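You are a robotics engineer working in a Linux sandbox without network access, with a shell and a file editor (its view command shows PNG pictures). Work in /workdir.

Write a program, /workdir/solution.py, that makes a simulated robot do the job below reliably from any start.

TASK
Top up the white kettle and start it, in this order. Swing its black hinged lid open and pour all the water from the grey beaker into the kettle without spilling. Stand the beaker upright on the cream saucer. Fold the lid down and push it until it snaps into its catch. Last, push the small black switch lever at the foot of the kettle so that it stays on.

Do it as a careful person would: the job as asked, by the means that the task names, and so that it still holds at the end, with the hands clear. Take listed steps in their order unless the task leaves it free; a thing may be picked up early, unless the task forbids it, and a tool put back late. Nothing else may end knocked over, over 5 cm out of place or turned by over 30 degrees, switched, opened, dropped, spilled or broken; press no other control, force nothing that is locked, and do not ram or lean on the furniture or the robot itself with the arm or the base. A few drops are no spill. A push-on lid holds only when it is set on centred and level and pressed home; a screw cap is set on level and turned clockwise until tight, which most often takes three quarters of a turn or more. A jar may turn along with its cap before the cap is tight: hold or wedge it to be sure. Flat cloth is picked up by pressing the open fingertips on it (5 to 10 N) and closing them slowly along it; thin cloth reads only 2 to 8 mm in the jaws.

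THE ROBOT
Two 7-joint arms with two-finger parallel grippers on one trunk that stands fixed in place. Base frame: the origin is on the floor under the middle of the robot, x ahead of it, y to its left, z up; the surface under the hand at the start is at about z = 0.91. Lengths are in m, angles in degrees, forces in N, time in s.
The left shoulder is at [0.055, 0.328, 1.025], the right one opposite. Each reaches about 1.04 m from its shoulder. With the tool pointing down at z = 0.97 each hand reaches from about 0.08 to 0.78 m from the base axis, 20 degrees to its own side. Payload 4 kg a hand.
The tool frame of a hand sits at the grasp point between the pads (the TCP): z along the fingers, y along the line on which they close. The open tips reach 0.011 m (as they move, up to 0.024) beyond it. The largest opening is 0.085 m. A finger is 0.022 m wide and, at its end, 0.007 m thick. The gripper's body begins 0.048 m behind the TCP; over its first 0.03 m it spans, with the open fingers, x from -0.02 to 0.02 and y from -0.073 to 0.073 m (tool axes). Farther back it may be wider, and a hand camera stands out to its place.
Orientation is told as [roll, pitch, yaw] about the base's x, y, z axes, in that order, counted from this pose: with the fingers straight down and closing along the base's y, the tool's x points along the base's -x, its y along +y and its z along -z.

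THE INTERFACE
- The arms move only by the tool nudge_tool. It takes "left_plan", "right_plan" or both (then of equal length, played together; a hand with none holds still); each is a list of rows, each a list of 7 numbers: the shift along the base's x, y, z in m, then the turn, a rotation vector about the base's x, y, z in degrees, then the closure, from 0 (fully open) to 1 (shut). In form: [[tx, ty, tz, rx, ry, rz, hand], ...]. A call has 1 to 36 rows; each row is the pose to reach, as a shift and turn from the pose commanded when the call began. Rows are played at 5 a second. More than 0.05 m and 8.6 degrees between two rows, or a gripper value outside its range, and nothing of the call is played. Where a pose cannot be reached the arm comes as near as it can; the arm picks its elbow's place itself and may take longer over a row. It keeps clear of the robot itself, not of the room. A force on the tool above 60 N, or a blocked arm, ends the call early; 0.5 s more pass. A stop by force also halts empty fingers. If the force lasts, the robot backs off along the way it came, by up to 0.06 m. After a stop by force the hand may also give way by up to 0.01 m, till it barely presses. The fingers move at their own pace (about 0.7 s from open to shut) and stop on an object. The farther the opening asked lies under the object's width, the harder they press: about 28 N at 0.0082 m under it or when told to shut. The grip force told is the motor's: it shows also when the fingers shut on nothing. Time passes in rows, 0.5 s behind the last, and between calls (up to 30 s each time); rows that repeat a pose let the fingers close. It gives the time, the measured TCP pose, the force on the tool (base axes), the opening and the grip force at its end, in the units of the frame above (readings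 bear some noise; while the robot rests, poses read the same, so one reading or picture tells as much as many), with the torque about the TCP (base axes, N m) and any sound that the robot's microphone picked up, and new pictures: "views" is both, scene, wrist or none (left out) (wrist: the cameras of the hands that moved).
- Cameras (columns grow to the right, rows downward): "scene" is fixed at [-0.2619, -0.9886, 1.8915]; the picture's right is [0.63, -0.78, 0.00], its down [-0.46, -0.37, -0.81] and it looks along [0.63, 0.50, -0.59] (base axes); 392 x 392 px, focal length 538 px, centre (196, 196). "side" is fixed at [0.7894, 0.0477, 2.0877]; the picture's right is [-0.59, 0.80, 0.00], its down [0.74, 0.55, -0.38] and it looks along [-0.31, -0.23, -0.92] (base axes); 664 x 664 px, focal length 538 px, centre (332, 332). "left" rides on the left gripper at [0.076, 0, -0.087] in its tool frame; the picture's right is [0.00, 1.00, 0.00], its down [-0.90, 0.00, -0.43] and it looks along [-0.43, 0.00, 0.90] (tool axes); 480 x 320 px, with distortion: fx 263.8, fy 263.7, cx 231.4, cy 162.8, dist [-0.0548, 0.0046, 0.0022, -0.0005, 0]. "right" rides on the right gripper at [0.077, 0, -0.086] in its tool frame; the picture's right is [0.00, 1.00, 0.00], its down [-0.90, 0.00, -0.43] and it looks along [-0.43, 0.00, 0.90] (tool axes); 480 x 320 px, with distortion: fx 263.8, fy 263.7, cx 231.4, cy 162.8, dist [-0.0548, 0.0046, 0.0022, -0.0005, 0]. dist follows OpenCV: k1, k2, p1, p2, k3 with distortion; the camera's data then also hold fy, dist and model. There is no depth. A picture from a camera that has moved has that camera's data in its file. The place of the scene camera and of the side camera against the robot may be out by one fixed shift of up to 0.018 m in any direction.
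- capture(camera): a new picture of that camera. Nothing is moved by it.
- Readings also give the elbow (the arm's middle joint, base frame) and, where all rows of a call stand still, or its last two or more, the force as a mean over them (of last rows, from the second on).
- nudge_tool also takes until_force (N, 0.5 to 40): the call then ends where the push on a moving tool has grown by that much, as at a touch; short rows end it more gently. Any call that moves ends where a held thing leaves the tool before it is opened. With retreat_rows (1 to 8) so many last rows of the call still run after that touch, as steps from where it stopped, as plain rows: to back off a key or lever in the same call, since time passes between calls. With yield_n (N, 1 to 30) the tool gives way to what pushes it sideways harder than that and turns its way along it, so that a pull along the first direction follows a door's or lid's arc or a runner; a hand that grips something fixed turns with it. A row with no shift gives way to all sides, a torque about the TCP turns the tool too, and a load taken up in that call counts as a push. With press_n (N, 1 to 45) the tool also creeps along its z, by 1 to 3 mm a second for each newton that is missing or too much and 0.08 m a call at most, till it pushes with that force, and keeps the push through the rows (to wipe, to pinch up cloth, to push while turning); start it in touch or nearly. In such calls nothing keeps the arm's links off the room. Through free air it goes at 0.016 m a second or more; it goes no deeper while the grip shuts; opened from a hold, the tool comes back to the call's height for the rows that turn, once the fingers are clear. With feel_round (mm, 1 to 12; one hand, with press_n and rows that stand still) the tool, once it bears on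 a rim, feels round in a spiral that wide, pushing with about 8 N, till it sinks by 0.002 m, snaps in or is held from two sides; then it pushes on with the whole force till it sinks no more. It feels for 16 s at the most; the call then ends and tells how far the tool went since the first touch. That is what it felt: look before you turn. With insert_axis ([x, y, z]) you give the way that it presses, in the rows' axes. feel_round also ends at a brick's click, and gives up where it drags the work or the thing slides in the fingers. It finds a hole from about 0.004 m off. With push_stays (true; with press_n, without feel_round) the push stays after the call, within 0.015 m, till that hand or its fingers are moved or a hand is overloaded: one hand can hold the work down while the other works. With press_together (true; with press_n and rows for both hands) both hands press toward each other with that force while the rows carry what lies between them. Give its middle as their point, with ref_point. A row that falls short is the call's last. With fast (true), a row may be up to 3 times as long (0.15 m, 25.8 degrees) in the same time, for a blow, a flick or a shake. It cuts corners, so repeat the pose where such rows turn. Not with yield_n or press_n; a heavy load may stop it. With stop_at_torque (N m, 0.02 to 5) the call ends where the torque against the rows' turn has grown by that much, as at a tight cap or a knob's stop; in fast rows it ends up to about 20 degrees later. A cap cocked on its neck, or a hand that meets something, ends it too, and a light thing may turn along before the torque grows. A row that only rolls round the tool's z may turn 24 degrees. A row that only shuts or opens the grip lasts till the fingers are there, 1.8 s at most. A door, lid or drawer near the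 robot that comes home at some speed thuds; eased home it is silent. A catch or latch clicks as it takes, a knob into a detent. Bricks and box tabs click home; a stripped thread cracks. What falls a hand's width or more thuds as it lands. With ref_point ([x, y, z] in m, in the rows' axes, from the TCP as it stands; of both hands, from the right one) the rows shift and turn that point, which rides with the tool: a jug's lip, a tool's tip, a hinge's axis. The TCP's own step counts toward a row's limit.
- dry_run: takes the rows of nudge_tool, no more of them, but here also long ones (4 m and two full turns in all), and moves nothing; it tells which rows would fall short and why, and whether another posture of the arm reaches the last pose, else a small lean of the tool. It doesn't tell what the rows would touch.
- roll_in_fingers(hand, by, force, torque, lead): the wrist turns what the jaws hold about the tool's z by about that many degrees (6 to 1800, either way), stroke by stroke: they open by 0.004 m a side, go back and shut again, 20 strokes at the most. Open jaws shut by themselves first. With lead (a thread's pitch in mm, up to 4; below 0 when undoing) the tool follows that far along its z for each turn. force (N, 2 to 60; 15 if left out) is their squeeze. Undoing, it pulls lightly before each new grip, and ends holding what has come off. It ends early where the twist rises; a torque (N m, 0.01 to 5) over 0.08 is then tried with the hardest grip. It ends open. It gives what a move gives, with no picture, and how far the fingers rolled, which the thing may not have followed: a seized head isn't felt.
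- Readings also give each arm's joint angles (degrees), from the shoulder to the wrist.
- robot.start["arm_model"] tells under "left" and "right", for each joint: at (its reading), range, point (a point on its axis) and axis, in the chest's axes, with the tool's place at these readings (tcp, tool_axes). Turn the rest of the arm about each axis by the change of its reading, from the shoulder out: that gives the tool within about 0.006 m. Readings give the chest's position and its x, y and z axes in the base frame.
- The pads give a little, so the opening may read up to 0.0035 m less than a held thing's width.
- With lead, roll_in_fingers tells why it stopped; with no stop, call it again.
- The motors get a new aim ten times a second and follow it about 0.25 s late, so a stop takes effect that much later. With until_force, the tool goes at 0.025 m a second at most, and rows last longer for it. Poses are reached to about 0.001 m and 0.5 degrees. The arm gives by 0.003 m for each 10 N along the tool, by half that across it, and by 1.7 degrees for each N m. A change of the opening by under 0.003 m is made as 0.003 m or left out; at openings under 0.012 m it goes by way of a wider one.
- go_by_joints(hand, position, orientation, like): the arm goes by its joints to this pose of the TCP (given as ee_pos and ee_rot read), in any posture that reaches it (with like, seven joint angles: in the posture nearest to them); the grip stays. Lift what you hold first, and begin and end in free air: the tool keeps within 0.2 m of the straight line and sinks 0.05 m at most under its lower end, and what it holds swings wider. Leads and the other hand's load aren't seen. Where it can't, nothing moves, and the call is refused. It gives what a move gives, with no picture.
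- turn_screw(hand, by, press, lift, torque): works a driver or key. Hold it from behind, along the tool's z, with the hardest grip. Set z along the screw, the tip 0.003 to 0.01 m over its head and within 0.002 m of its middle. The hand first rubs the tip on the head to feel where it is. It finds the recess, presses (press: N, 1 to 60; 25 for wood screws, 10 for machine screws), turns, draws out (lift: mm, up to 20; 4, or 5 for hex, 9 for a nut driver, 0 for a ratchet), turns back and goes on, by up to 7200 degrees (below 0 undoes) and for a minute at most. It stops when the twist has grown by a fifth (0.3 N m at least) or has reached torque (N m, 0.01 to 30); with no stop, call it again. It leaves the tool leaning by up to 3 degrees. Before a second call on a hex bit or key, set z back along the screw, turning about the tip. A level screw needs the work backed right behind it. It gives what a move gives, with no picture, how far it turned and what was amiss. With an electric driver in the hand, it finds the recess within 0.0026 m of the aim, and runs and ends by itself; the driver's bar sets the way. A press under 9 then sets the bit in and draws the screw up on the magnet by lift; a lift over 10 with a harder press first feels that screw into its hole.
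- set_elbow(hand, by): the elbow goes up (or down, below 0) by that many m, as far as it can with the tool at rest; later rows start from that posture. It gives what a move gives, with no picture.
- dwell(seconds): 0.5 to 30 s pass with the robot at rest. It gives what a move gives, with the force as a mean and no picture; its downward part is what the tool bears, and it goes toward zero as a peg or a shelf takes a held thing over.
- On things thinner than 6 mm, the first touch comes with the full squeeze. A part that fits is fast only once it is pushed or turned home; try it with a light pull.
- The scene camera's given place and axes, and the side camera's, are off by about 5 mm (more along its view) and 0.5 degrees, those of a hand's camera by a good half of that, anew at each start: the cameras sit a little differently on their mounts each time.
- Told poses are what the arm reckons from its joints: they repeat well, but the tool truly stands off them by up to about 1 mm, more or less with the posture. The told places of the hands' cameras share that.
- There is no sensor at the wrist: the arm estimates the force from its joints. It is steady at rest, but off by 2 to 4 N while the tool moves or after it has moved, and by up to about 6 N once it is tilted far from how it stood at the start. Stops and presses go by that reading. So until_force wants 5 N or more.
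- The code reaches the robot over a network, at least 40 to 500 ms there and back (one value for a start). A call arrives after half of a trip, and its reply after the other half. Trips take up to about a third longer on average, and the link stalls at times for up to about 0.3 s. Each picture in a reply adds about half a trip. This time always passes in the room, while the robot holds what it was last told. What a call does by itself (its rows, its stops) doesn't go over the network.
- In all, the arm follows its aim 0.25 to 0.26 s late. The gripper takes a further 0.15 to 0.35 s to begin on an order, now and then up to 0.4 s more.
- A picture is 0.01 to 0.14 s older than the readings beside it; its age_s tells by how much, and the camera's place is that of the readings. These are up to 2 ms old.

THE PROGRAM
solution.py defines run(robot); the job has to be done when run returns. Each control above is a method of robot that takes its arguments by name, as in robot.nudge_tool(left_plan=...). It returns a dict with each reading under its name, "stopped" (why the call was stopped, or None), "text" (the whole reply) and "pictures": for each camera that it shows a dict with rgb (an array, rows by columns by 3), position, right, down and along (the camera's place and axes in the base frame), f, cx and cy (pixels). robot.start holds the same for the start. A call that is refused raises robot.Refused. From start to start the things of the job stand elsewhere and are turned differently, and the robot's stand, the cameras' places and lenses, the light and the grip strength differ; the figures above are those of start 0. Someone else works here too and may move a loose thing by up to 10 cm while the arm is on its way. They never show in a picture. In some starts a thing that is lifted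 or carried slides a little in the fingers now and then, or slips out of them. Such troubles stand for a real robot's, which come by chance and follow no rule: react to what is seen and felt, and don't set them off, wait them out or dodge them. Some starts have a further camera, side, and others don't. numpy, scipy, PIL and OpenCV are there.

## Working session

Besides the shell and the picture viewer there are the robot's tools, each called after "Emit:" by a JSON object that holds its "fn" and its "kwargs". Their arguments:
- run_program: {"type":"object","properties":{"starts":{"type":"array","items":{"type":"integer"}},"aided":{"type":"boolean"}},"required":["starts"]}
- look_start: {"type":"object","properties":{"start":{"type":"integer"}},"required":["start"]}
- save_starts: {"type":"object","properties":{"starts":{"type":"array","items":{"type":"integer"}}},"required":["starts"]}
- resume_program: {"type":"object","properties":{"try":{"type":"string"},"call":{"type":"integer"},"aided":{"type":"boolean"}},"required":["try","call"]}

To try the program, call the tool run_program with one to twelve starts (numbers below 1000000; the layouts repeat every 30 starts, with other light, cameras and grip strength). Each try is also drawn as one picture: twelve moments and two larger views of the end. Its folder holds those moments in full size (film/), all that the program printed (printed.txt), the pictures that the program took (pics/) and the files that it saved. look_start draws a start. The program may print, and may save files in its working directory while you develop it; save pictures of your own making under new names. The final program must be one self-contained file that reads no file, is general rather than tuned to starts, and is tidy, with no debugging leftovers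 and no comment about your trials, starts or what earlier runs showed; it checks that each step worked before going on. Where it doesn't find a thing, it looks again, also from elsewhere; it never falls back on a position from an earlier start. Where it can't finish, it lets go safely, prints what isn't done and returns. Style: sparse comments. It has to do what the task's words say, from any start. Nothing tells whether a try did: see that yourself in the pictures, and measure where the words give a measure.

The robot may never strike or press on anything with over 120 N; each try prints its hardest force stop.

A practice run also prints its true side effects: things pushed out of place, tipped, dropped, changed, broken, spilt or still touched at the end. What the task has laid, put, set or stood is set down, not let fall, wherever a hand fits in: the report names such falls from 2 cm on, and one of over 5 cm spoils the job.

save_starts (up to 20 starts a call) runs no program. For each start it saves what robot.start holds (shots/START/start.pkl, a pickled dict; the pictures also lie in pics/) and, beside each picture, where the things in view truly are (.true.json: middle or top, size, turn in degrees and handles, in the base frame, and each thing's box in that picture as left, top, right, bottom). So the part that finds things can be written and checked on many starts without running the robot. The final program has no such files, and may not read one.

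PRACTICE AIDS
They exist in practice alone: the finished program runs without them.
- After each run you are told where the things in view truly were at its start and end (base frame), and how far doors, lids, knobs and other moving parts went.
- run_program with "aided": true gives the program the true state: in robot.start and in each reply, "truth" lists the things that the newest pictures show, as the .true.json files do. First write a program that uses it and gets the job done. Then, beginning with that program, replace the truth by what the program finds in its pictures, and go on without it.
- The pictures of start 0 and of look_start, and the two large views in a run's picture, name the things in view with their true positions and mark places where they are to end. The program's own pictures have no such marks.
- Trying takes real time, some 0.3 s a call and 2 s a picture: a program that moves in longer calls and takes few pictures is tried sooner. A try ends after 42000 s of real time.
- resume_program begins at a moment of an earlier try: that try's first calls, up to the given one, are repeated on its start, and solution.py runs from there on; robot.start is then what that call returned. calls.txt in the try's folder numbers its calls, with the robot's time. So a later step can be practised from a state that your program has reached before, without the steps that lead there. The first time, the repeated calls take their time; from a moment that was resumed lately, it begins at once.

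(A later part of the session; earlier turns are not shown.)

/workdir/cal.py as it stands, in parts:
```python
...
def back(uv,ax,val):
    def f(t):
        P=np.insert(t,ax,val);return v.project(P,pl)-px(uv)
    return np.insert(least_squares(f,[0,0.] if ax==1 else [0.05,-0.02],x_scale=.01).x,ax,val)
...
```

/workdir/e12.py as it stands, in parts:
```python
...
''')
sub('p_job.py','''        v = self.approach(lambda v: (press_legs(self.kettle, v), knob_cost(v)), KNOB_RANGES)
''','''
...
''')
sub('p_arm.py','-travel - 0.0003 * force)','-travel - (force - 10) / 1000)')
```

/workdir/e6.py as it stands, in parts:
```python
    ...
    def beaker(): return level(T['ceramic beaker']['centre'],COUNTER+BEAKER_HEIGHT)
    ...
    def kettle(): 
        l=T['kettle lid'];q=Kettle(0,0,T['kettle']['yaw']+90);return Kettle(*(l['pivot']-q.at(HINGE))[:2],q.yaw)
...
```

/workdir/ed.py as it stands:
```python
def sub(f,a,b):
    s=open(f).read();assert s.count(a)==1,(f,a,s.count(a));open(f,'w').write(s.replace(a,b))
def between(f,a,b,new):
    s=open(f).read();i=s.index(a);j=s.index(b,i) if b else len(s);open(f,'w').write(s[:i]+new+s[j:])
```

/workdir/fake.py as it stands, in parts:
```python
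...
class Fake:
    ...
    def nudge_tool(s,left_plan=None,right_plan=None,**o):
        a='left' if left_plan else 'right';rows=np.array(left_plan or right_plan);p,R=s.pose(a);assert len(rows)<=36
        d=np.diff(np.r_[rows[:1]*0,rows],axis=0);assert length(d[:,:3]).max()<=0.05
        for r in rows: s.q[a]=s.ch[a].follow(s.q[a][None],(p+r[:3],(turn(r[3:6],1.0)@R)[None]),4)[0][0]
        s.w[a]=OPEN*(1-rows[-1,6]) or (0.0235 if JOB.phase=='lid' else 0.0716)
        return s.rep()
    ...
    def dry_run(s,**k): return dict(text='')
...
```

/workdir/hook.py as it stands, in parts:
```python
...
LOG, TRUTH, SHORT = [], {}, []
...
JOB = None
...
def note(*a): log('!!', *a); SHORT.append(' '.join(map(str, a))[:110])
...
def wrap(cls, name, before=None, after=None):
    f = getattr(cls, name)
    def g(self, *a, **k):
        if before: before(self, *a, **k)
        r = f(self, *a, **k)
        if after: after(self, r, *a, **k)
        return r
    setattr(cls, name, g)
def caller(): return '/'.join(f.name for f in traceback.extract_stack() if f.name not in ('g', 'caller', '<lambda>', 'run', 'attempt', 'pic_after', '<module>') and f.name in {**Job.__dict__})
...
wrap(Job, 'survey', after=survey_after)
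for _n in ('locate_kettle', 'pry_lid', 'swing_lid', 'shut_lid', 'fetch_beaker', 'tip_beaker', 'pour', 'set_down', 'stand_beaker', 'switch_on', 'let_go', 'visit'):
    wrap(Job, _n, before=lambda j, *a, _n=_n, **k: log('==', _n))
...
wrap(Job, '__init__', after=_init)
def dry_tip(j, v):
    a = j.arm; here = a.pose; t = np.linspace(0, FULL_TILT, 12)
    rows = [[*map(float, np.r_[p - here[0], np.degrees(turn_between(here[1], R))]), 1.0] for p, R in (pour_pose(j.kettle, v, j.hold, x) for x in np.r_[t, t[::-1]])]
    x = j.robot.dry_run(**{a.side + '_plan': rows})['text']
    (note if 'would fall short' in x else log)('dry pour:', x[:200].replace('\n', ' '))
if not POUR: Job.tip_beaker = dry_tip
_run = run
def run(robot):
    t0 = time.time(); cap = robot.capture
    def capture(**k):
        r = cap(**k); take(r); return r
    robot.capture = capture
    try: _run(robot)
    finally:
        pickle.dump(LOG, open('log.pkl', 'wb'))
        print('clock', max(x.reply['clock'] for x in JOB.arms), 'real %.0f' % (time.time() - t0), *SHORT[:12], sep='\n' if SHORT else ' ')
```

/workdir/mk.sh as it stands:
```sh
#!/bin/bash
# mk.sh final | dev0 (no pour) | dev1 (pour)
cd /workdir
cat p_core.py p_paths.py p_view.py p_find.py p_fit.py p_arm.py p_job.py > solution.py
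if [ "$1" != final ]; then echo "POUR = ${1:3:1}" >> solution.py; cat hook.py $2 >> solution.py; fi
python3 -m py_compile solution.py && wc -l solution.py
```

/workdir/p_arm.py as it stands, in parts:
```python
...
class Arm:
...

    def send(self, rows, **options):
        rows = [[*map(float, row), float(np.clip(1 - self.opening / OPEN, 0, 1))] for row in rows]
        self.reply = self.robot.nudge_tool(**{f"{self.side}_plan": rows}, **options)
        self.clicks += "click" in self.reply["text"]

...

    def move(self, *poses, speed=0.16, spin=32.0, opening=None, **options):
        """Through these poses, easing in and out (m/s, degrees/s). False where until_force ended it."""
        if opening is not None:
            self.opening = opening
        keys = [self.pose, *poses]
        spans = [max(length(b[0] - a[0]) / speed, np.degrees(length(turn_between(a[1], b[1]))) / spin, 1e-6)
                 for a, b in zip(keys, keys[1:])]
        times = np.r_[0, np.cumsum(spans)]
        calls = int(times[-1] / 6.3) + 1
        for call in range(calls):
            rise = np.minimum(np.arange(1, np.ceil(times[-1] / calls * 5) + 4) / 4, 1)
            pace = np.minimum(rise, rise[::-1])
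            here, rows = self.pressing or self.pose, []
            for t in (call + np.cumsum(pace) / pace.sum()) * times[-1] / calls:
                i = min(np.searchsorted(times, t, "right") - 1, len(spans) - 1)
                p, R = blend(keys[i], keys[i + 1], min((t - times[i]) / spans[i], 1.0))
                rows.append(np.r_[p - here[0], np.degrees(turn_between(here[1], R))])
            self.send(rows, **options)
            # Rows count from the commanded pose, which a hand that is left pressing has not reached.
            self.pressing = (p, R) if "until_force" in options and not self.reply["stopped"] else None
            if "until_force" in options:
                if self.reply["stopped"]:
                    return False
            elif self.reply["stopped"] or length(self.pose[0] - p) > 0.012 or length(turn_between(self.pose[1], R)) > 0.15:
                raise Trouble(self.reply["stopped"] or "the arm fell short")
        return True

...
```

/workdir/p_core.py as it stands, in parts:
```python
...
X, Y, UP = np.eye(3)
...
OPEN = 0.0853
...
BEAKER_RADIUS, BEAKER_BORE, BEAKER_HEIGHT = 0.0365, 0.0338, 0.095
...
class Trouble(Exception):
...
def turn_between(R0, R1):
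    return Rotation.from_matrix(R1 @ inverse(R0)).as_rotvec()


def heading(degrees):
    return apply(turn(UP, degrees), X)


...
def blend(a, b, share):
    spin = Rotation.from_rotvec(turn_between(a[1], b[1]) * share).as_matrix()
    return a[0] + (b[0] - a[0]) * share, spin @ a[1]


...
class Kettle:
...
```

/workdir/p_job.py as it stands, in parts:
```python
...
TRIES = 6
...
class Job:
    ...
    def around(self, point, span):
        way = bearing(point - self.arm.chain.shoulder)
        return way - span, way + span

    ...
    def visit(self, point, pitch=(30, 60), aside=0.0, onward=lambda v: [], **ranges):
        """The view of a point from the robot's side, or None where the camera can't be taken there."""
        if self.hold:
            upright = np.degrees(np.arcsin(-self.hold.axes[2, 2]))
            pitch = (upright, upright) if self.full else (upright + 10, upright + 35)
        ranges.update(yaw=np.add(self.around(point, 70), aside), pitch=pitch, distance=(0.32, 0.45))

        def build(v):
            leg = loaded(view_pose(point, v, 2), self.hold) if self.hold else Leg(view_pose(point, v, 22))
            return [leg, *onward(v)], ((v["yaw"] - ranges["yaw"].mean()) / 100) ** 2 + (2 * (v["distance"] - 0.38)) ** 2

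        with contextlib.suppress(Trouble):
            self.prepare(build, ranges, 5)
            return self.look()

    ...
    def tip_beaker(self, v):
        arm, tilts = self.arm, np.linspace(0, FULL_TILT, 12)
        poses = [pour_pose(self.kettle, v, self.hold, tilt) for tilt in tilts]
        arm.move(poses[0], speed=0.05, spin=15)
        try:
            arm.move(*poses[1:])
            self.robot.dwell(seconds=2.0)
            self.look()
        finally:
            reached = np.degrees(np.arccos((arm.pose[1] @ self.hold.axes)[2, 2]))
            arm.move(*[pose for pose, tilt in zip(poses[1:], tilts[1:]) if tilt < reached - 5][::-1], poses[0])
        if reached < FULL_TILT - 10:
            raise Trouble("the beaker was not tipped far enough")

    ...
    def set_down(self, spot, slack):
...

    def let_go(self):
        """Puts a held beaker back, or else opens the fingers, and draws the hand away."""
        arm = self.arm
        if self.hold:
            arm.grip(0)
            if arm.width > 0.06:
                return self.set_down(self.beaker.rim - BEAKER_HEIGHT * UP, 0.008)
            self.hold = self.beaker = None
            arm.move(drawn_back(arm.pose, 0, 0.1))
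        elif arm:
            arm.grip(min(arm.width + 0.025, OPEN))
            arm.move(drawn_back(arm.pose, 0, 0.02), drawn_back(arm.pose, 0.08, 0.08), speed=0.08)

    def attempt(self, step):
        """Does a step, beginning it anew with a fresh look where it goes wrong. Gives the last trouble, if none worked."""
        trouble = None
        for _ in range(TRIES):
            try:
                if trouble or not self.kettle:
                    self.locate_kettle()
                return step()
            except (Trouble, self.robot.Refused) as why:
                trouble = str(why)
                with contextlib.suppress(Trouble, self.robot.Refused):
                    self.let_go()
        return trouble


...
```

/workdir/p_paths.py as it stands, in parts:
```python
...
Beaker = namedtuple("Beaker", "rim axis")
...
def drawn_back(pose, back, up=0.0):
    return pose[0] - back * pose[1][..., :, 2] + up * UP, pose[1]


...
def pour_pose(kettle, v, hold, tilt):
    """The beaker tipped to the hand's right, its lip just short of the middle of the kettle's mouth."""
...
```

View /workdir/v/lp.png

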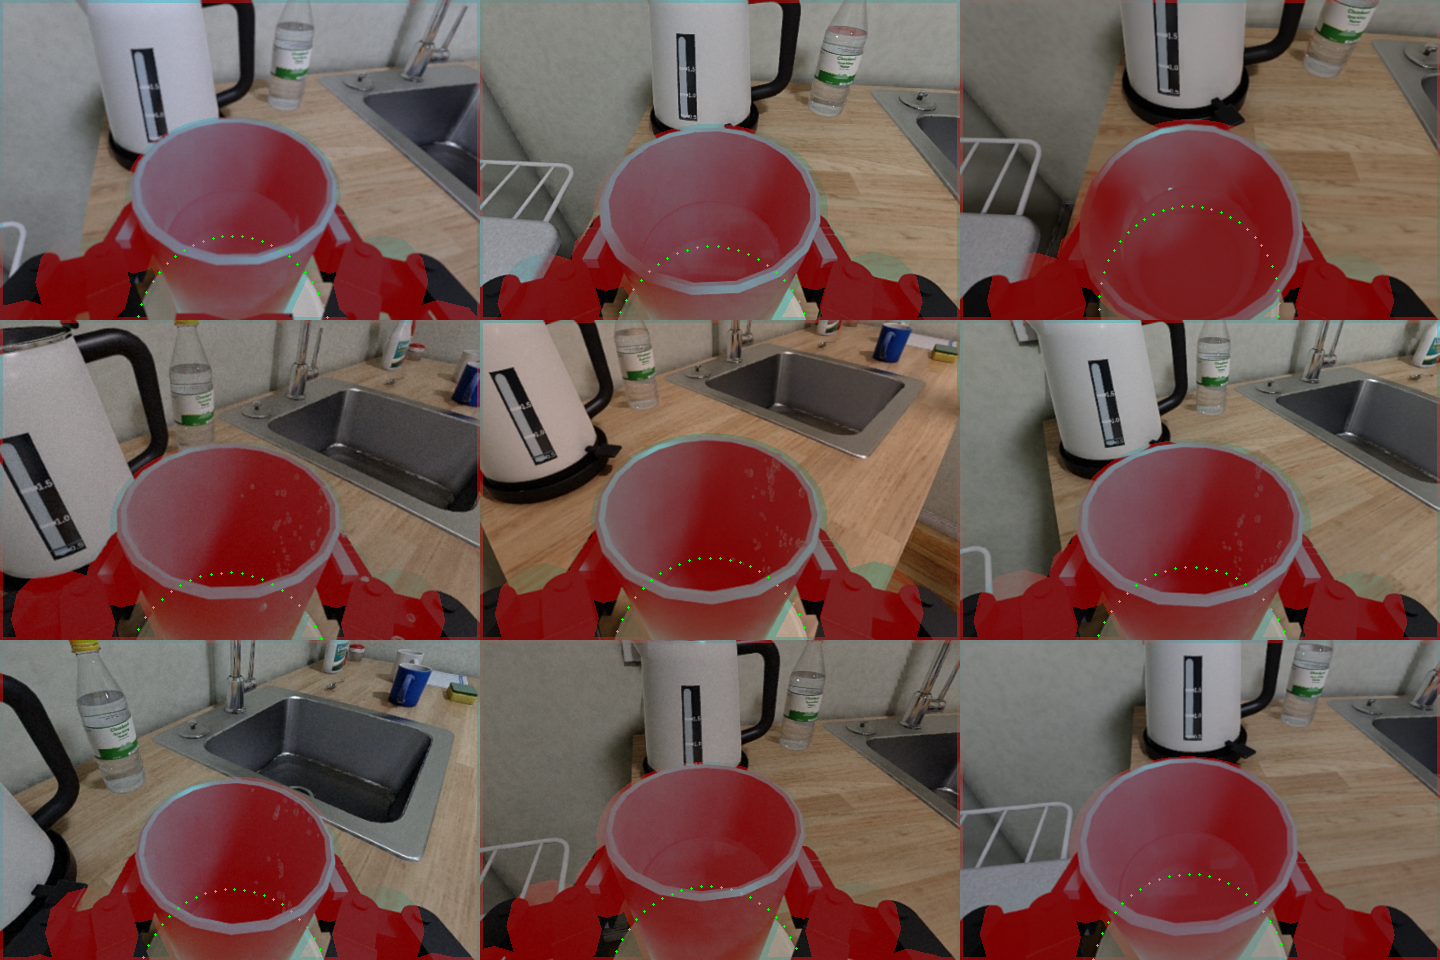

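```bash
cd /workdir && for r in 017_start9 017_start26 017_start12 017_start20; do echo $r; grep "hold share\|touch at" runs/$r/out.txt | cut -c1-150; done; grep -h "water line" runs/019*/out.txt | awk '{printf "%s ", $4}'; echo; grep -h "hold share" runs/019*/out.txt | awk '{printf "%s ", $4}'
```

```text
017_start9
  34.9     touch at -0.5 mm
 102.9     hold share 0.33 rim [29.6 -0.1 -4.4] tilt 0.6 err [ 0.6  0.4 -0.6] true tilt 0
 110.3     hold share 0.34 rim [29.8  0.1 -4.3] tilt 0.5 err [0.7 1.  0.1] true tilt 1
 114.2     hold share 0.35 rim [30.1 -0.2 -4.3] tilt 0.1 err [ 1.  -0.2 -0.6] true tilt 1
 121.9     hold share 0.32 rim [29.9  0.3  0.9] tilt 112.0 err [ 2.7 -1.4 -0.4] true tilt 112
 130.5     hold share 0.34 rim [30.2 -0.1 -1.7] tilt 0.4 err [ 1.   0.1 -0.5] true tilt 1
 139.7     hold share 0.35 rim [27.2  0.3 -8.2] tilt 32.2 err [-0.4  0.4 -0.4] true tilt 32
 145.4     hold share 0.39 rim [26.9 -0.1 -8. ] tilt 0.0 err [-0.2 -0.3  0.2] true tilt 0
 152.3     touch at -0.1 mm
017_start26
  33.7     touch at 0.7 mm
 105.1     hold share 0.36 rim [31.  -0.  -5.1] tilt 0.7 err [-0.6 -0.1  0. ] true tilt 1
 111.3     hold share 0.33 rim [31.   0.4 -5.5] tilt 0.2 err [-0.1 -0.9 -0.1] true tilt 0
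 114.3     hold share 0.33 rim [30.5  0.  -5.5] tilt 0.3 err [-0.  -0.3  0.1] true tilt 0
 121.2     hold share 0.31 rim [30.5  0.7 -3. ] tilt 112.0 err [ 1.7 -1.2 -0.2] true tilt 112
 129.1     hold share 0.32 rim [30.6  0.4 -3.2] tilt 1.3 err [ 1.  -0.9 -0.9] true tilt 1
 138.2     hold share 0.35 rim [31.1  0.4 -5.2] tilt 33.9 err [ 0.6 -0.4  0.5] true tilt 34
 143.8     hold share 0.37 rim [30.6 -0.1 -5.7] tilt 0.5 err [0.5 0.7 0.2] true tilt 1
 149.7     touch at 0.5 mm
017_start12
  37.6     touch at 0.2 mm
 237.4     hold share 0.36 rim [30.2  0.2 -4.5] tilt 1.1 err [-1.1 -1.  -0.5] true tilt 0
 245.5     hold share 0.30 rim [30.5  0.6 -4.9] tilt 0.7 err [-1.4 -0.4 -0.4] true tilt 1
 249.6     hold share 0.33 rim [30.3 -0.2 -5.3] tilt 0.4 err [-0.8 -0.  -1.2] true tilt 0
 257.6     hold share 0.32 rim [30.1  0.3 -2.1] tilt 112.0 err [ 1.1 -2.1 -0.9] true tilt 112
 266.5     hold share 0.32 rim [30.2  0.  -2.5] tilt 1.6 err [ 0.8 -0.7 -1.9] true tilt 1
 276.2     hold share 0.34 rim [30.6 -0.2 -4.7] tilt 33.7 err [-0.5 -0.8 -1. ] true tilt 34
 281.9     hold share 0.36 rim [30.3 -0.2 -5. ] tilt 0.4 err [-1.  -0.3 -0.4] true tilt 0
 288.7     touch at 0.2 mm
017_start20
  33.4     touch at 0.1 mm
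 112.3     hold share 0.32 rim [30.5 -0.1 -4.1] tilt 0.7 err [ 0.5  2.6 -0.4] true tilt 1
 119.7     hold share 0.33 rim [31.   0.2 -4.1] tilt 0.3 err [ 0.4  2.2 -0.4] true tilt 0
 123.5     hold share 0.33 rim [32.   0.8 -3.7] tilt 0.5 err [ 0.3  1.8 -1. ] true tilt 1
 130.9     hold share 0.31 rim [30.7  0.1 -3.6] tilt 111.2 err [ 0.2  1.9 -0.7] true tilt 111
 139.3     hold share 0.32 rim [31.3  0.  -6.2] tilt 1.9 err [-1.   2.5 -0.6] true tilt 2
 149.6     hold share 0.32 rim [30.6 -0.1 -5.6] tilt 31.2 err [ 0.   0.6 -0.7] true tilt 31
 154.6     hold share 0.39 rim [30.2 -0.4 -6.4] tilt 0.4 err [ 0.1  1.4 -1. ] true tilt 1
 161.3     touch at 0.0 mm
2.84 3.84 2.67 2.95 2.79 4.34 5.10 2.06 
0.36 0.33 0.36 0.36 0.37 0.37 0.38 0.35 0.35 0.36 0.38 0.39 0.43 0.38 0.36 0.37 0.41 0.46 0.36 0.34 0.36 0.35 0.39 0.35 0.39 0.32 0.34 0.34 0.39 0.37 0.34 0.32 0.34 0.34 0.33 0.38 0.42 0.37 0.35 0.35 0.41 0.40 0.40 0.38 0.36 0.36 0.36 0.38 
```

```bash
cd /workdir && for r in runs/019_*; do grep -A2 "pour/approach/check_kettle" $r/out.txt | grep "kettle share" | awk '{printf "%s/%s  ", $4, $6}'; grep -A1 "shut_lid/approach/check_kettle\|switch_on/approach/check" $r/out.txt | grep "kettle share" | awk '{printf "%s/%s/%s ", $4, $6, $8}'; grep -A1 "shut_lid/see_lid" $r/out.txt | grep "kettle share" | awk '{printf "| %s/%s/%s ", $4, $6, $8}'; grep "steep" $r/out.txt | tail -1 | grep -o "worst [0-9.]*\|steep': [0-9]*" | tr '\n' ' '; echo; done
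cat > e13.py <<'E'
from ed import *
sub('p_arm.py','''                p, R = blend(keys[i], keys[i + 1], min((t - times[i]) / spans[i], 1.0))
                rows.append(np.r_[p - here[0], np.degrees(turn_between(here[1], R))])
            self.send(rows, **options)
''','''                rows.append(blend(keys[i], keys[i + 1], min((t - times[i]) / spans[i], 1.0)))
            self.send(rows, **options)
            p, R = rows[-1]
''')
sub('p_arm.py','''            here, rows = self.pressing or self.pose, []
''','''            rows = []
''')
between('p_arm.py','    def send(self','    def move(self','''    def plan(self, poses):
        """Rows count from the commanded pose, which a hand that was left pressing has not reached."""
        start, closure = self.pressing or self.pose, np.clip(1 - self.opening / OPEN, 0, 1)
        rows = [np.r_[p - start[0], np.degrees(turn_between(start[1], R)), closure].tolist() for p, R in poses]
        return {f"{self.side}_plan": rows}

    def reaches(self, poses):
        return "fall short" not in self.robot.dry_run(**self.plan(poses))["text"]

    def send(self, poses, **options):
        self.reply = self.robot.nudge_tool(**self.plan(poses), **options)
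        self.clicks += "click" in self.reply["text"]

    def grip(self, opening):
        self.opening = opening
        self.send([self.pressing or self.pose] * 4)

''')
sub('p_arm.py','''            # Rows count from the commanded pose, which a hand that is left pressing has not reached.
''','')
sub('p_job.py','''        arm.move(poses[0], speed=0.05, spin=15)
        try:
''','''        arm.move(poses[0], speed=0.05, spin=15)
        if not arm.reaches(poses):
            raise Trouble("the beaker cannot be tipped from this grip")
        try:
''')
sub('p_job.py','self.around(point, 70), aside)','self.around(point, 100 if self.hold else 70), aside)')
sub('p_job.py','''    def let_go(self):
        """Puts a held beaker back, or else opens the fingers, and draws the hand away."""
        arm = self.arm
        if self.hold:
            arm.grip(0)
            if arm.width > 0.06:
                return self.set_down(self.beaker.rim - BEAKER_HEIGHT * UP, 0.008)
            self.hold = self.beaker = None
            arm.move(drawn_back(arm.pose, 0, 0.1))
''','''    def back_off(self, put_back):
        """Opens the fingers and draws the hand away; a beaker that is still held is kept or put back."""
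        arm = self.arm
        if self.hold:
            arm.grip(0)
            if arm.width < 0.06:
                self.hold = self.beaker = None
                arm.move(drawn_back(arm.pose, 0, 0.1))
            elif put_back:
                self.set_down(self.beaker.rim - BEAKER_HEIGHT * UP, 0.008)
''')
sub('p_job.py','        for _ in range(TRIES):\n','        for n in range(TRIES):\n')
sub('p_job.py','self.let_go()','self.back_off(put_back=n % 2)')
sub('hook.py',"'let_go'","'back_off'")
between('hook.py','def dry_tip','if not POUR: Job','''def dry_tip(j, v):
    ok = j.arm.reaches([pour_pose(j.kettle, v, j.hold, x) for x in np.linspace(0, FULL_TILT, 12)])
    (log if ok else note)('dry pour:', ok)
''')
sub('hook.py',"sep='\\n' if SHORT else ' ')","sep=' | ')")
E
python3 e13.py; grep -rh "fall short" runs/*/out.txt runs/*/printed.txt | head -3 | cut -c1-300
```

```text
0.89/161  0.73/94  0.88/345/2.5 0.93/138/2.8 0.89/303/0.1 0.85/264/1.5 | 0.92/342/-0.0 worst 0.95 steep': 45 
0.95/182  0.91/57  0.85/331/2.1 0.93/137/2.4 0.86/304/0.7 0.82/259/1.5 | 0.89/331/0.1 worst 0.98 steep': 46 
0.94/163  0.85/75  0.89/327/2.7 0.95/158/3.4 0.93/304/0.0 0.86/259/1.5 | 0.96/330/-0.2 worst 0.93 steep': 34 
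0.98/150  0.88/84  0.89/337/2.4 0.96/136/2.5 0.85/305/0.5 0.85/261/1.5 | 0.90/339/0.3 worst 0.95 steep': 47 
0.97/115  0.93/67  0.85/343/2.8 0.93/132/2.8 0.97/309/-0.7 0.89/250/1.5 | 0.92/343/-0.1 worst 0.95 steep': 47 
0.93/73  0.79/98  0.85/329/2.2 0.94/138/2.1 0.81/302/1.4 0.81/260/1.5 | 0.81/330/-0.4 worst 0.97 steep': 46 
0.94/142  0.91/67  0.86/353/3.2 0.91/139/3.4 0.88/301/-0.6 0.83/259/1.5 | 0.92/353/0.1 worst 0.96 steep': 46 
0.92/138  0.87/86  0.93/327/2.5 0.91/173/3.3 0.93/309/-0.1 0.86/262/1.5 | 0.97/330/0.0 worst 0.94 steep': 30 
right hand would fall short: row 1 (row 1: joint 1 at its end (1 is at the shoulder); short by 0.306 m and 0.0 degrees; no clear posture reaches the last pose from here)
```

```bash
cd /workdir && cat > faultA.py <<'E'

# beliefs are shifted once, as if the thing had been moved
DONE = set(); FR = None
def once(tag):
    global FR
    if FR is None: FR = np.random.default_rng(int(np.asarray(JOB.robot.start['pictures']['scene']['rgb']).sum()))
    if tag in DONE: return False
    DONE.add(tag); return True
def off(lo, hi): return FR.uniform(lo, hi) * heading(FR.uniform(0, 360))
def _ap(j, *a):
    tag = [f.name for f in traceback.extract_stack() if f.name in ('pry_lid', 'pour', 'shut_lid', 'switch_on')][-1]
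    if once(tag) and FR.random() < 0.6:
        d = off(0.03, 0.1); d -= j.kettle.axes[:, 0] * max(0, -d @ j.kettle.axes[:, 0] - 0.05); k = j.kettle
        j.kettle = Kettle(*(k.origin + d)[:2], k.yaw + FR.uniform(-15, 15), lid=k.lid); note('INJECT kettle', tag, (d * 1000).round())
wrap(Job, 'approach', before=_ap)
def _lo(j, r, name, score):
    if name == 'saucer' and 'fetch_beaker' in caller() and once('beaker'):
        d = off(0.03, 0.1); j.beaker = Beaker(j.beaker.rim + d, UP); j.last_seen['beaker'] = [j.beaker.rim]; note('INJECT beaker', (d * 1000).round())
wrap(Job, 'locate', after=_lo)
_sd = Job.set_down
def sd(j, spot, slack):
    if slack < 0.006 and once('saucer'):
        d = off(0.02, 0.1); spot = j.saucer = spot + d; j.last_seen['saucer'] = [spot]; note('INJECT saucer', (d * 1000).round())
    return _sd(j, spot, slack)
Job.set_down = sd
E
sed -i 's/SHORT\[:12\]/SHORT[:24]/' hook.py
export OMP_NUM_THREADS=1 OPENBLAS_NUM_THREADS=1; python3 fake.py 1 4 & python3 fake.py 1 20; wait; ./mk.sh dev0 faultA.py
```

```text
20 OK t27 rep 3 pry_l:0.76(41) fetch:0.43strai pour:0.46strai visit:0.51 switc:0.57
4 OK t45 rep 5 pry_l:0.66(42) fetch:0.68 pour:0.70 switc:0.57
1566 solution.py
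```

Emit:
{"fn": "run_program", "kwargs": {"starts": [38,40,41,43,47], "aided": true}}

```text
start 38: the program crashed; ended at 67 s after 24 calls; force stops 0; side effects: none; picture: runs/021_start38/film.png
truly, at the start (base frame, m): kettle lid middle [0.866, -0.492, 1.125], turned to -0.0 degrees (shut 0.0, open 82.0); ceramic beaker middle [0.63, -0.477, 0.958], turned 144.0 degrees; kettle middle [0.846, -0.512, 1.024], turned -135.0 degrees; saucer middle [0.644, -0.199, 0.92], turned -59.0 degrees; kettle switch middle [0.761, -0.46, 0.948], turned to 0.0 degrees (shut 0.0, open 14.0); handkerchief middle [0.42, 0.467, 0.88], its own corners [[0.426, 0.331, 0.88], [0.553, 0.468, 0.88], [0.416, 0.596, 0.881], [0.289, 0.459, 0.881]], 100% lying open; linen napkin middle [0.619, 0.265, 0.88], its own corners [[0.619, 0.067, 0.88], [0.817, 0.265, 0.88], [0.619, 0.463, 0.88], [0.421, 0.265, 0.88]], 100% lying open; ironing board middle [0.633, 0.251, 0.439], turned 135.0 degrees
truly, at the end (base frame, m): kettle lid middle [0.867, -0.49, 1.128], turned to 2.9 degrees (shut 0.0, open 82.0); ceramic beaker middle [0.63, -0.477, 0.958], turned 144.0 degrees; kettle middle [0.847, -0.51, 1.024], turned -133.0 degrees; saucer middle [0.644, -0.199, 0.92], turned -59.0 degrees; kettle switch middle [0.761, -0.461, 0.948], turned to 0.0 degrees (shut 0.0, open 14.0); handkerchief middle [0.42, 0.467, 0.88], its own corners [[0.426, 0.331, 0.88], [0.553, 0.468, 0.88], [0.416, 0.596, 0.881], [0.289, 0.459, 0.881]], 100% lying open; tea box middle [0.862, -0.516, 1.473], turned -135.0 degrees; lid middle [0.757, -0.686, 1.12], turned -135.0 degrees; tea box middle [0.961, -0.417, 1.473], turned -134.0 degrees; tea box middle [0.761, -0.617, 1.473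], turned -138.0 degrees; kettle base middle [0.868, -0.489, 0.921], turned -135.0 degrees; linen napkin middle [0.619, 0.265, 0.88], its own corners [[0.619, 0.067, 0.88], [0.817, 0.265, 0.88], [0.619, 0.463, 0.88], [0.421, 0.265, 0.88]], 100% lying open; kettle plug middle [1.038, -0.571, 1.1], turned -135.0 degrees; water bottle middle [0.757, -0.686, 1.016], turned -135.0 degrees; ceramic beaker middle [1.04, -0.463, 1.486], turned -136.0 degrees; tea box middle [1.061, -0.317, 1.473], turned -133.0 degrees
truly, parts that move: kettle lid turns from 0 (shut) to 82 (open) degrees: -0 at the start, -0 to 8.2 on the way, 2.9 at the end; kettle switch turns from 0 (shut) to 14 (open) degrees: 0 at the start, 0 to 0 on the way, 0 at the end; top drawer slides from 0 (shut) to 475 (open) mm: 0 at the start, 0 to 0 on the way, 0 at the end
clock | 66.5 | real 164 | INJECT kettle pry_lid [-112.   37.    0.] | TROUBLE the kettle or its lid is not where it should be @ open_lid/pry_lid/approach/check_kettle
Traceback (most recent call last):
  File "solution.py", line 1538, in run
    try: _run(robot)
         ~~~~^^^^^^^
  File "solution.py", line 1444, in run
    trouble = job.attempt(step)
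  File "solution.py", line 1431, in attempt
    return step()
  File "solution.py", line 1274, in open_lid
    self.swing_lid(LID_OPEN + 1)
    ~~~~~~~~~~~~~~^^^^^^^^^^^^^^
  File "solution.py", line 1479, in g
    r = f(self, *a, **k)
  File "solution.py", line 1248, in swing_lid
    v = self.approach(lambda v: (swing_legs(self.kettle, v, self.kettle.lid, end), knob_cost(v)), KNOB_RANGES)
  File "solution.py", line 1478, in g
    if before: before(self, *a, **k)
               ~~~~~~^^^^^^^^^^^^^^^
  File "solution.py", line 1552, in _ap
    tag = [f.name for f in traceback.extract_stack() if f.name in ('pry_lid', 'pour', 'shut_lid', 'switch_on')][-1]
          ~~~~~~~~~~~~~~~~~~~~~~~~~~~~~~~~~~~~~~~~~~~~~~~~~~~~~~~~~~~~~~~~~~~~~~~~~~~~~~~~~~~~~~~~~~~~~~~~~~~~~^^^^
IndexError: list index out of range

start 40: the program crashed; ended at 49 s after 18 calls; force stops 0; side effects: none; picture: runs/021_start40/film.png
truly, at the start (base frame, m): kettle lid middle [0.76, -0.527, 1.125], turned to -0.0 degrees (shut 0.0, open 82.0); ceramic beaker middle [0.566, -0.629, 0.958], turned 146.0 degrees; kettle middle [0.74, -0.547, 1.024], turned -135.0 degrees; saucer middle [0.595, -0.306, 0.92], turned 131.0 degrees; kettle switch middle [0.655, -0.496, 0.948], turned to 0.0 degrees (shut 0.0, open 14.0); handkerchief middle [0.314, 0.431, 0.88], its own corners [[0.32, 0.295, 0.88], [0.447, 0.433, 0.88], [0.31, 0.561, 0.881], [0.183, 0.424, 0.881]], 100% lying open; linen napkin middle [0.513, 0.23, 0.88], its own corners [[0.513, 0.032, 0.88], [0.711, 0.23, 0.88], [0.513, 0.428, 0.88], [0.315, 0.23, 0.88]], 100% lying open; ironing board middle [0.527, 0.216, 0.439], turned 135.0 degrees; top drawer middle [0.554, -0.459, 0.78], slid to 0.0 (shut 0.0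, open 0.475); iron plug middle [0.805, 0.239, 1.08], turned -45.0 degrees
truly, at the end (base frame, m): kettle lid middle [0.761, -0.525, 1.128], turned to 2.9 degrees (shut 0.0, open 82.0); ceramic beaker middle [0.566, -0.629, 0.958], turned 146.0 degrees; kettle middle [0.742, -0.545, 1.024], turned -133.0 degrees; saucer middle [0.595, -0.306, 0.92], turned 131.0 degrees; kettle switch middle [0.655, -0.497, 0.948], turned to 0.0 degrees (shut 0.0, open 14.0); tea box middle [0.756, -0.552, 1.473], turned -135.0 degrees; tea box middle [0.855, -0.452, 1.473], turned -134.0 degrees; tea box middle [0.655, -0.652, 1.473], turned -138.0 degrees; handkerchief middle [0.314, 0.431, 0.88], its own corners [[0.32, 0.295, 0.88], [0.447, 0.433, 0.88], [0.31, 0.561, 0.881], [0.183, 0.424, 0.881]], 100% lying open; linen napkin middle [0.513, 0.23, 0.88], its own corners [[0.513, 0.032, 0.88], [0.711, 0.23, 0.88], [0.513, 0.428, 0.88], [0.315, 0.23, 0.88]], 100% lying open; lid middle [0.651, -0.721, 1.12], turned -135.0 degrees; ceramic beaker middle [0.934, -0.498, 1.486], turned -136.0 degrees; kettle plug middle [0.932, -0.607, 1.1], turned -135.0 degrees; tea box middle [0.955, -0.352, 1.473], turned -133.0 degrees; tea box middle [0.555, -0.752, 1.473], turned -136.0 degrees; ironing board middle [0.527, 0.216, 0.439], turned 135.0 degrees
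truly, parts that move: kettle lid turns from 0 (shut) to 82 (open) degrees: -0 at the start, -0 to 8.2 on the way, 2.9 at the end; kettle switch turns from 0 (shut) to 14 (open) degrees: 0 at the start, 0 to 0 on the way, 0 at the end; top drawer slides from 0 (shut) to 475 (open) mm: 0 at the start, 0 to 0 on the way, 0 at the end
clock | 48.7 | real 121
Traceback (most recent call last):
  File "solution.py", line 1538, in run
    try: _run(robot)
         ~~~~^^^^^^^
  File "solution.py", line 1444, in run
    trouble = job.attempt(step)
  File "solution.py", line 1431, in attempt
    return step()
  File "solution.py", line 1274, in open_lid
    self.swing_lid(LID_OPEN + 1)
    ~~~~~~~~~~~~~~^^^^^^^^^^^^^^
  File "solution.py", line 1479, in g
    r = f(self, *a, **k)
  File "solution.py", line 1248, in swing_lid
    v = self.approach(lambda v: (swing_legs(self.kettle, v, self.kettle.lid, end), knob_cost(v)), KNOB_RANGES)
  File "solution.py", line 1478, in g
    if before: before(self, *a, **k)
               ~~~~~~^^^^^^^^^^^^^^^
  File "solution.py", line 1552, in _ap
    tag = [f.name for f in traceback.extract_stack() if f.name in ('pry_lid', 'pour', 'shut_lid', 'switch_on')][-1]
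          ~~~~~~~~~~~~~~~~~~~~~~~~~~~~~~~~~~~~~~~~~~~~~~~~~~~~~~~~~~~~~~~~~~~~~~~~~~~~~~~~~~~~~~~~~~~~~~~~~~~~~^^^^
IndexError: list index out of range

start 41: the program crashed; ended at 46 s after 18 calls; force stops 0; side effects: none; picture: runs/021_start41/film.png
truly, at the start (base frame, m): kettle lid middle [0.831, -0.527, 1.125], turned to -0.0 degrees (shut 0.0, open 82.0); ceramic beaker middle [0.419, -0.455, 0.958], turned -137.0 degrees; kettle middle [0.811, -0.547, 1.024], turned -135.0 degrees; saucer middle [0.655, -0.32, 0.92], turned 92.0 degrees; kettle switch middle [0.725, -0.496, 0.948], turned to 0.0 degrees (shut 0.0, open 14.0); handkerchief middle [0.385, 0.431, 0.88], its own corners [[0.391, 0.295, 0.88], [0.518, 0.433, 0.88], [0.38, 0.561, 0.881], [0.254, 0.424, 0.881]], 100% lying open; linen napkin middle [0.583, 0.23, 0.88], its own corners [[0.583, 0.032, 0.88], [0.781, 0.23, 0.88], [0.583, 0.428, 0.88], [0.385, 0.23, 0.88]], 100% lying open; ironing board middle [0.598, 0.216, 0.439], turned 135.0 degrees; top drawer middle [0.624, -0.459, 0.78], slid to 0.0 (shut 0.0, open 0.475)
truly, at the end (base frame, m): kettle lid middle [0.832, -0.526, 1.128], turned to 2.9 degrees (shut 0.0, open 82.0); ceramic beaker middle [0.419, -0.455, 0.958], turned -137.0 degrees; kettle middle [0.812, -0.546, 1.024], turned -133.0 degrees; saucer middle [0.655, -0.32, 0.92], turned 92.0 degrees; kettle switch middle [0.726, -0.497, 0.948], turned to 0.0 degrees (shut 0.0, open 14.0); tea box middle [0.827, -0.552, 1.473], turned -135.0 degrees; handkerchief middle [0.385, 0.431, 0.88], its own corners [[0.391, 0.295, 0.88], [0.518, 0.433, 0.88], [0.38, 0.561, 0.881], [0.254, 0.424, 0.881]], 100% lying open; tea box middle [0.726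, -0.652, 1.473], turned -138.0 degrees; tea box middle [0.926, -0.452, 1.473], turned -134.0 degrees; lid middle [0.721, -0.721, 1.12], turned -135.0 degrees; linen napkin middle [0.583, 0.23, 0.88], its own corners [[0.583, 0.032, 0.88], [0.781, 0.23, 0.88], [0.583, 0.428, 0.88], [0.385, 0.23, 0.88]], 100% lying open; ceramic beaker middle [1.005, -0.498, 1.486], turned -136.0 degrees; kettle plug middle [1.003, -0.607, 1.1], turned -135.0 degrees; tea box middle [0.626, -0.752, 1.473], turned -136.0 degrees; water bottle middle [0.721, -0.721, 1.016], turned -135.0 degrees; kettle base middle [0.833, -0.525, 0.921], turned -135.0 degrees
truly, parts that move: kettle lid turns from 0 (shut) to 82 (open) degrees: -0 at the start, -0 to 7.7 on the way, 2.9 at the end; kettle switch turns from 0 (shut) to 14 (open) degrees: 0 at the start, 0 to 0 on the way, 0 at the end; top drawer slides from 0 (shut) to 475 (open) mm: 0 at the start, 0 to 0 on the way, 0 at the end
clock | 46.2 | real 117
Traceback (most recent call last):
  File "solution.py", line 1538, in run
    try: _run(robot)
         ~~~~^^^^^^^
  File "solution.py", line 1444, in run
    trouble = job.attempt(step)
  File "solution.py", line 1431, in attempt
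    return step()
  File "solution.py", line 1274, in open_lid
    self.swing_lid(LID_OPEN + 1)
    ~~~~~~~~~~~~~~^^^^^^^^^^^^^^
  File "solution.py", line 1479, in g
    r = f(self, *a, **k)
  File "solution.py", line 1248, in swing_lid
    v = self.approach(lambda v: (swing_legs(self.kettle, v, self.kettle.lid, end), knob_cost(v)), KNOB_RANGES)
  File "solution.py", line 1478, in g
    if before: before(self, *a, **k)
               ~~~~~~^^^^^^^^^^^^^^^
  File "solution.py", line 1552, in _ap
    tag = [f.name for f in traceback.extract_stack() if f.name in ('pry_lid', 'pour', 'shut_lid', 'switch_on')][-1]
          ~~~~~~~~~~~~~~~~~~~~~~~~~~~~~~~~~~~~~~~~~~~~~~~~~~~~~~~~~~~~~~~~~~~~~~~~~~~~~~~~~~~~~~~~~~~~~~~~~~~~~^^^^
IndexError: list index out of range

start 43: the program crashed; ended at 47 s after 18 calls; force stops 0; side effects: none; picture: runs/021_start43/film.png
truly, at the start (base frame, m): kettle lid middle [0.796, -0.563, 1.125], turned to -0.0 degrees (shut 0.0, open 82.0); ceramic beaker middle [0.429, -0.366, 0.958], turned 106.0 degrees; kettle middle [0.775, -0.582, 1.024], turned -135.0 degrees; saucer middle [0.659, -0.42, 0.92], turned 149.0 degrees; kettle switch middle [0.69, -0.531, 0.948], turned to 0.0 degrees (shut 0.0, open 14.0); handkerchief middle [0.349, 0.396, 0.88], its own corners [[0.355, 0.26, 0.88], [0.483, 0.398, 0.88], [0.345, 0.526, 0.881], [0.218, 0.389, 0.881]], 100% lying open; linen napkin middle [0.548, 0.194, 0.88], its own corners [[0.548, -0.004, 0.88], [0.746, 0.194, 0.88], [0.548, 0.392, 0.88], [0.35, 0.194, 0.88]], 100% lying open; ironing board middle [0.562, 0.18, 0.439], turned 135.0 degrees; top drawer middle [0.589, -0.494, 0.78], slid to 0.0 (shut 0.0, open 0.475)
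truly, at the end (base frame, m): kettle lid middle [0.796, -0.562, 1.128], turned to 2.9 degrees (shut 0.0, open 82.0); ceramic beaker middle [0.429, -0.366, 0.958], turned 106.0 degrees; kettle middle [0.776, -0.582, 1.024], turned -134.0 degrees; saucer middle [0.659, -0.42, 0.92], turned 149.0 degrees; kettle switch middle [0.69, -0.531, 0.948], turned to 0.0 degrees (shut 0.0, open 14.0); tea box middle [0.791, -0.587, 1.473], turned -135.0 degrees; handkerchief middle [0.349, 0.396, 0.88], its own corners [[0.355, 0.26, 0.88], [0.483, 0.398, 0.88], [0.345, 0.526, 0.881], [0.218, 0.389, 0.881]], 100% lying open; tea box middle [0.691, -0.687, 1.473], turned -138.0 degrees; tea box middle [0.89, -0.488, 1.473], turned -134.0 degrees; lid middle [0.686, -0.757, 1.12], turned -135.0 degrees; linen napkin middle [0.548, 0.194, 0.88], its own corners [[0.548, -0.004, 0.88], [0.746, 0.194, 0.88], [0.548, 0.392, 0.88], [0.35, 0.194, 0.88]], 100% lying open; kettle plug middle [0.967, -0.642, 1.1], turned -135.0 degrees; ceramic beaker middle [0.97, -0.534, 1.486], turned -136.0 degrees; tea box middle [0.59, -0.788, 1.473], turned -136.0 degrees; water bottle middle [0.686, -0.757, 1.016], turned -135.0 degrees; kettle base middle [0.798, -0.56, 0.921], turned -135.0 degrees
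truly, parts that move: kettle lid turns from 0 (shut) to 82 (open) degrees: -0 at the start, -0 to 7.2 on the way, 2.9 at the end; kettle switch turns from 0 (shut) to 14 (open) degrees: 0 at the start, 0 to 0 on the way, 0 at the end; top drawer slides from 0 (shut) to 475 (open) mm: 0 at the start, 0 to 0 on the way, 0 at the end
clock | 47.2 | real 117
Traceback (most recent call last):
  File "solution.py", line 1538, in run
    try: _run(robot)
         ~~~~^^^^^^^
  File "solution.py", line 1444, in run
    trouble = job.attempt(step)
  File "solution.py", line 1431, in attempt
    return step()
  File "solution.py", line 1274, in open_lid
    self.swing_lid(LID_OPEN + 1)
    ~~~~~~~~~~~~~~^^^^^^^^^^^^^^
  File "solution.py", line 1479, in g
    r = f(self, *a, **k)
  File "solution.py", line 1248, in swing_lid
    v = self.approach(lambda v: (swing_legs(self.kettle, v, self.kettle.lid, end), knob_cost(v)), KNOB_RANGES)
  File "solution.py", line 1478, in g
    if before: before(self, *a, **k)
               ~~~~~~^^^^^^^^^^^^^^^
  File "solution.py", line 1552, in _ap
    tag = [f.name for f in traceback.extract_stack() if f.name in ('pry_lid', 'pour', 'shut_lid', 'switch_on')][-1]
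          ~~~~~~~~~~~~~~~~~~~~~~~~~~~~~~~~~~~~~~~~~~~~~~~~~~~~~~~~~~~~~~~~~~~~~~~~~~~~~~~~~~~~~~~~~~~~~~~~~~~~~^^^^
IndexError: list index out of range

start 47: the program crashed; ended at 64 s after 31 calls; force stops 0; side effects: none; picture: runs/021_start47/film.png
truly, at the start (base frame, m): kettle lid middle [0.96, 0.265, 1.125], turned to -0.0 degrees (shut 0.0, open 82.0); ceramic beaker middle [0.776, 0.032, 0.958], turned -161.0 degrees; kettle middle [0.96, 0.237, 1.024], turned -90.0 degrees; saucer middle [0.635, 0.232, 0.92], turned -110.0 degrees; kettle switch middle [0.863, 0.213, 0.948], turned to 0.0 degrees (shut 0.0, open 14.0); linen napkin middle [0.25, 0.625, 0.88], its own corners [[0.39, 0.485, 0.88], [0.39, 0.765, 0.88], [0.11, 0.765, 0.88], [0.11, 0.485, 0.88]], 100% lying open; iron heat dial middle [0.635, 0.625, 0.958], turned to 0.0 degrees (shut 0.0, open 270.0); ironing board middle [0.27, 0.625, 0.439], turned 180.0 degrees
truly, at the end (base frame, m): kettle lid middle [0.96, 0.267, 1.128], turned to 2.9 degrees (shut 0.0, open 82.0); ceramic beaker middle [0.776, 0.032, 0.958], turned -161.0 degrees; kettle middle [0.961, 0.239, 1.024], turned -88.0 degrees; saucer middle [0.635, 0.232, 0.92], turned -110.0 degrees; kettle switch middle [0.865, 0.212, 0.948], turned to 0.0 degrees (shut 0.0, open 14.0); tea box middle [0.974, 0.244, 1.473], turned -90.0 degrees; tea box middle [0.975, 0.385, 1.473], turned -89.0 degrees; tea box middle [0.974, 0.102, 1.473], turned -93.0 degrees; lid middle [1.02, 0.05, 1.12], turned -90.0 degrees; kettle plug middle [1.138, 0.33, 1.1], turned -90.0 degrees; kettle base middle [0.96, 0.268, 0.921], turned -90.0 degrees; water bottle middle [1.02, 0.05, 1.016], turned -90.0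 degrees; tea box middle [0.974, -0.04, 1.473], turned -91.0 degrees; kettle cord middle [1.101, 0.313, 0.961]
truly, parts that move: kettle lid turns from 0 (shut) to 82 (open) degrees: -0 at the start, -0 to 7.6 on the way, 2.9 at the end; kettle switch turns from 0 (shut) to 14 (open) degrees: 0 at the start, 0 to 0 on the way, 0 at the end; iron heat dial turns from 0 (shut) to 270 (open) degrees: 0 at the start, 0 to 0 on the way, 0 at the end; top drawer slides from 0 (shut) to 475 (open) mm: 0 at the start, 0 to 0 on the way, 0 at the end
clock | 64.2 | real 161 | INJECT kettle pry_lid [-143.    1.    0.] | TROUBLE the kettle or its lid is not where it should be @ open_lid/pry_lid/approach/check_kettle
Traceback (most recent call last):
  File "solution.py", line 1538, in run
    try: _run(robot)
         ~~~~^^^^^^^
  File "solution.py", line 1444, in run
    trouble = job.attempt(step)
  File "solution.py", line 1431, in attempt
    return step()
  File "solution.py", line 1274, in open_lid
    self.swing_lid(LID_OPEN + 1)
    ~~~~~~~~~~~~~~^^^^^^^^^^^^^^
  File "solution.py", line 1479, in g
    r = f(self, *a, **k)
  File "solution.py", line 1248, in swing_lid
    v = self.approach(lambda v: (swing_legs(self.kettle, v, self.kettle.lid, end), knob_cost(v)), KNOB_RANGES)
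  File "solution.py", line 1478, in g
    if before: before(self, *a, **k)
               ~~~~~~^^^^^^^^^^^^^^^
  File "solution.py", line 1552, in _ap
    tag = [f.name for f in traceback.extract_stack() if f.name in ('pry_lid', 'pour', 'shut_lid', 'switch_on')][-1]
          ~~~~~~~~~~~~~~~~~~~~~~~~~~~~~~~~~~~~~~~~~~~~~~~~~~~~~~~~~~~~~~~~~~~~~~~~~~~~~~~~~~~~~~~~~~~~~~~~~~~~~^^^^
IndexError: list index out of range
```

```bash
cd /workdir && python3 - <<'E'
from ed import *
sub('faultA.py',"('pry_lid', 'pour', 'shut_lid', 'switch_on')][-1]","('open_lid', 'pour', 'shut_lid', 'switch_on')][-1]")
sub('faultA.py',"d -= j.kettle.axes[:, 0] * max(0, -d @ j.kettle.axes[:, 0] - 0.05); ","")
E
./mk.sh dev0 faultA.py; cat faultA.py | sed -n 9,16p
```

```text
1566 solution.py
def off(lo, hi): return FR.uniform(lo, hi) * heading(FR.uniform(0, 360))
def _ap(j, *a):
    tag = [f.name for f in traceback.extract_stack() if f.name in ('open_lid', 'pour', 'shut_lid', 'switch_on')][-1]
    if once(tag) and FR.random() < 0.6:
        d = off(0.03, 0.1); k = j.kettle
        j.kettle = Kettle(*(k.origin + d)[:2], k.yaw + FR.uniform(-15, 15), lid=k.lid); note('INJECT kettle', tag, (d * 1000).round())
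wrap(Job, 'approach', before=_ap)
def _lo(j, r, name, score):
```

Emit:
{"fn": "run_program", "kwargs": {"starts": [38], "aided": true}}

```text
start 38: the program ran to its end; ended at 501 s after 224 calls; force stops 0; side effects: pot tipped; pot on the floor; spilled 150 ml or g; something was spilt; picture: runs/022_start38/film.png
truly, at the start (base frame, m): kettle lid middle [0.866, -0.492, 1.125], turned to -0.0 degrees (shut 0.0, open 82.0); ceramic beaker middle [0.63, -0.477, 0.958], turned 144.0 degrees; kettle middle [0.846, -0.512, 1.024], turned -135.0 degrees; saucer middle [0.644, -0.199, 0.92], turned -59.0 degrees; kettle switch middle [0.761, -0.46, 0.948], turned to 0.0 degrees (shut 0.0, open 14.0); handkerchief middle [0.42, 0.467, 0.88], its own corners [[0.426, 0.331, 0.88], [0.553, 0.468, 0.88], [0.416, 0.596, 0.881], [0.289, 0.459, 0.881]], 100% lying open; linen napkin middle [0.619, 0.265, 0.88], its own corners [[0.619, 0.067, 0.88], [0.817, 0.265, 0.88], [0.619, 0.463, 0.88], [0.421, 0.265, 0.88]], 100% lying open; ironing board middle [0.633, 0.251, 0.439], turned 135.0 degrees
truly, at the end (base frame, m): kettle lid middle [0.833, -0.526, 1.182], turned to 82.0 degrees (shut 0.0, open 82.0); kettle middle [0.847, -0.509, 1.024], turned -133.0 degrees; saucer middle [0.644, -0.199, 0.92], turned -59.0 degrees; kettle switch middle [0.761, -0.46, 0.948], turned to 0.0 degrees (shut 0.0, open 14.0); handkerchief middle [0.42, 0.467, 0.88], its own corners [[0.426, 0.331, 0.88], [0.553, 0.468, 0.88], [0.416, 0.596, 0.881], [0.289, 0.459, 0.881]], 100% lying open; linen napkin middle [0.619, 0.265, 0.88], its own corners [[0.619, 0.067, 0.88], [0.817, 0.265, 0.88], [0.619, 0.463, 0.88], [0.421, 0.265, 0.88]], 100%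 lying open; tea box middle [0.862, -0.516, 1.473], turned -135.0 degrees; ironing board middle [0.633, 0.251, 0.439], turned 135.0 degrees; tea box middle [0.761, -0.617, 1.473], turned -138.0 degrees
truly, parts that move: kettle lid turns from 0 (shut) to 82 (open) degrees: -0 at the start, -0 to 82 on the way, 82 at the end; kettle switch turns from 0 (shut) to 14 (open) degrees: 0 at the start, 0 to 0 on the way, 0 at the end; top drawer slides from 0 (shut) to 475 (open) mm: 0 at the start, 0 to 0 on the way, 0 at the end; second drawer slides from 0 (shut) to 475 (open) mm: 0 at the start, 0 to 0 on the way, 0 at the end; iron heat dial turns from 0 (shut) to 270 (open) degrees: 0 at the start, 0 to 0 on the way, 0 at the end; tap spout turns from 0 (shut) to 60 (open) degrees: 0 at the start, 0 to 0 on the way, 0 at the end; tap lever turns from 0 (shut) to 40 (open) degrees: 0 at the start, 0 to 0 on the way, 0 at the end
Stopped: the beaker is not to be seen. Not done: stand the beaker on the saucer, shut the lid, switch the kettle on.
clock | 501.2 | real 1670 | INJECT kettle open_lid [-92.  18.   0.] | TROUBLE the kettle or its lid is not where it should be @ open_lid/pry_lid/approach/check_kettle | INJECT beaker [59. 69.  0.] | TROUBLE the beaker is not where it was @ pour/fetch_beaker | INJECT kettle pour [-70.  35.   0.] | TROUBLE the kettle or its lid is not where it should be @ pour/approach/check_kettle | INJECT saucer [-71.  40.   0.] | TROUBLE the beaker is not to be seen @ stand_beaker/beaker_is_on_saucer/locate | TROUBLE the beaker is not to be seen @ stand_beaker/beaker_is_on_saucer/locate | TROUBLE the beaker is not to be seen @ stand_beaker/beaker_is_on_saucer/locate | TROUBLE the beaker is not to be seen @ stand_beaker/beaker_is_on_saucer/locate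 | TROUBLE the beaker is not to be seen @ stand_beaker/beaker_is_on_saucer/locate | TROUBLE the beaker is not to be seen @ stand_beaker/beaker_is_on_saucer/locate
```

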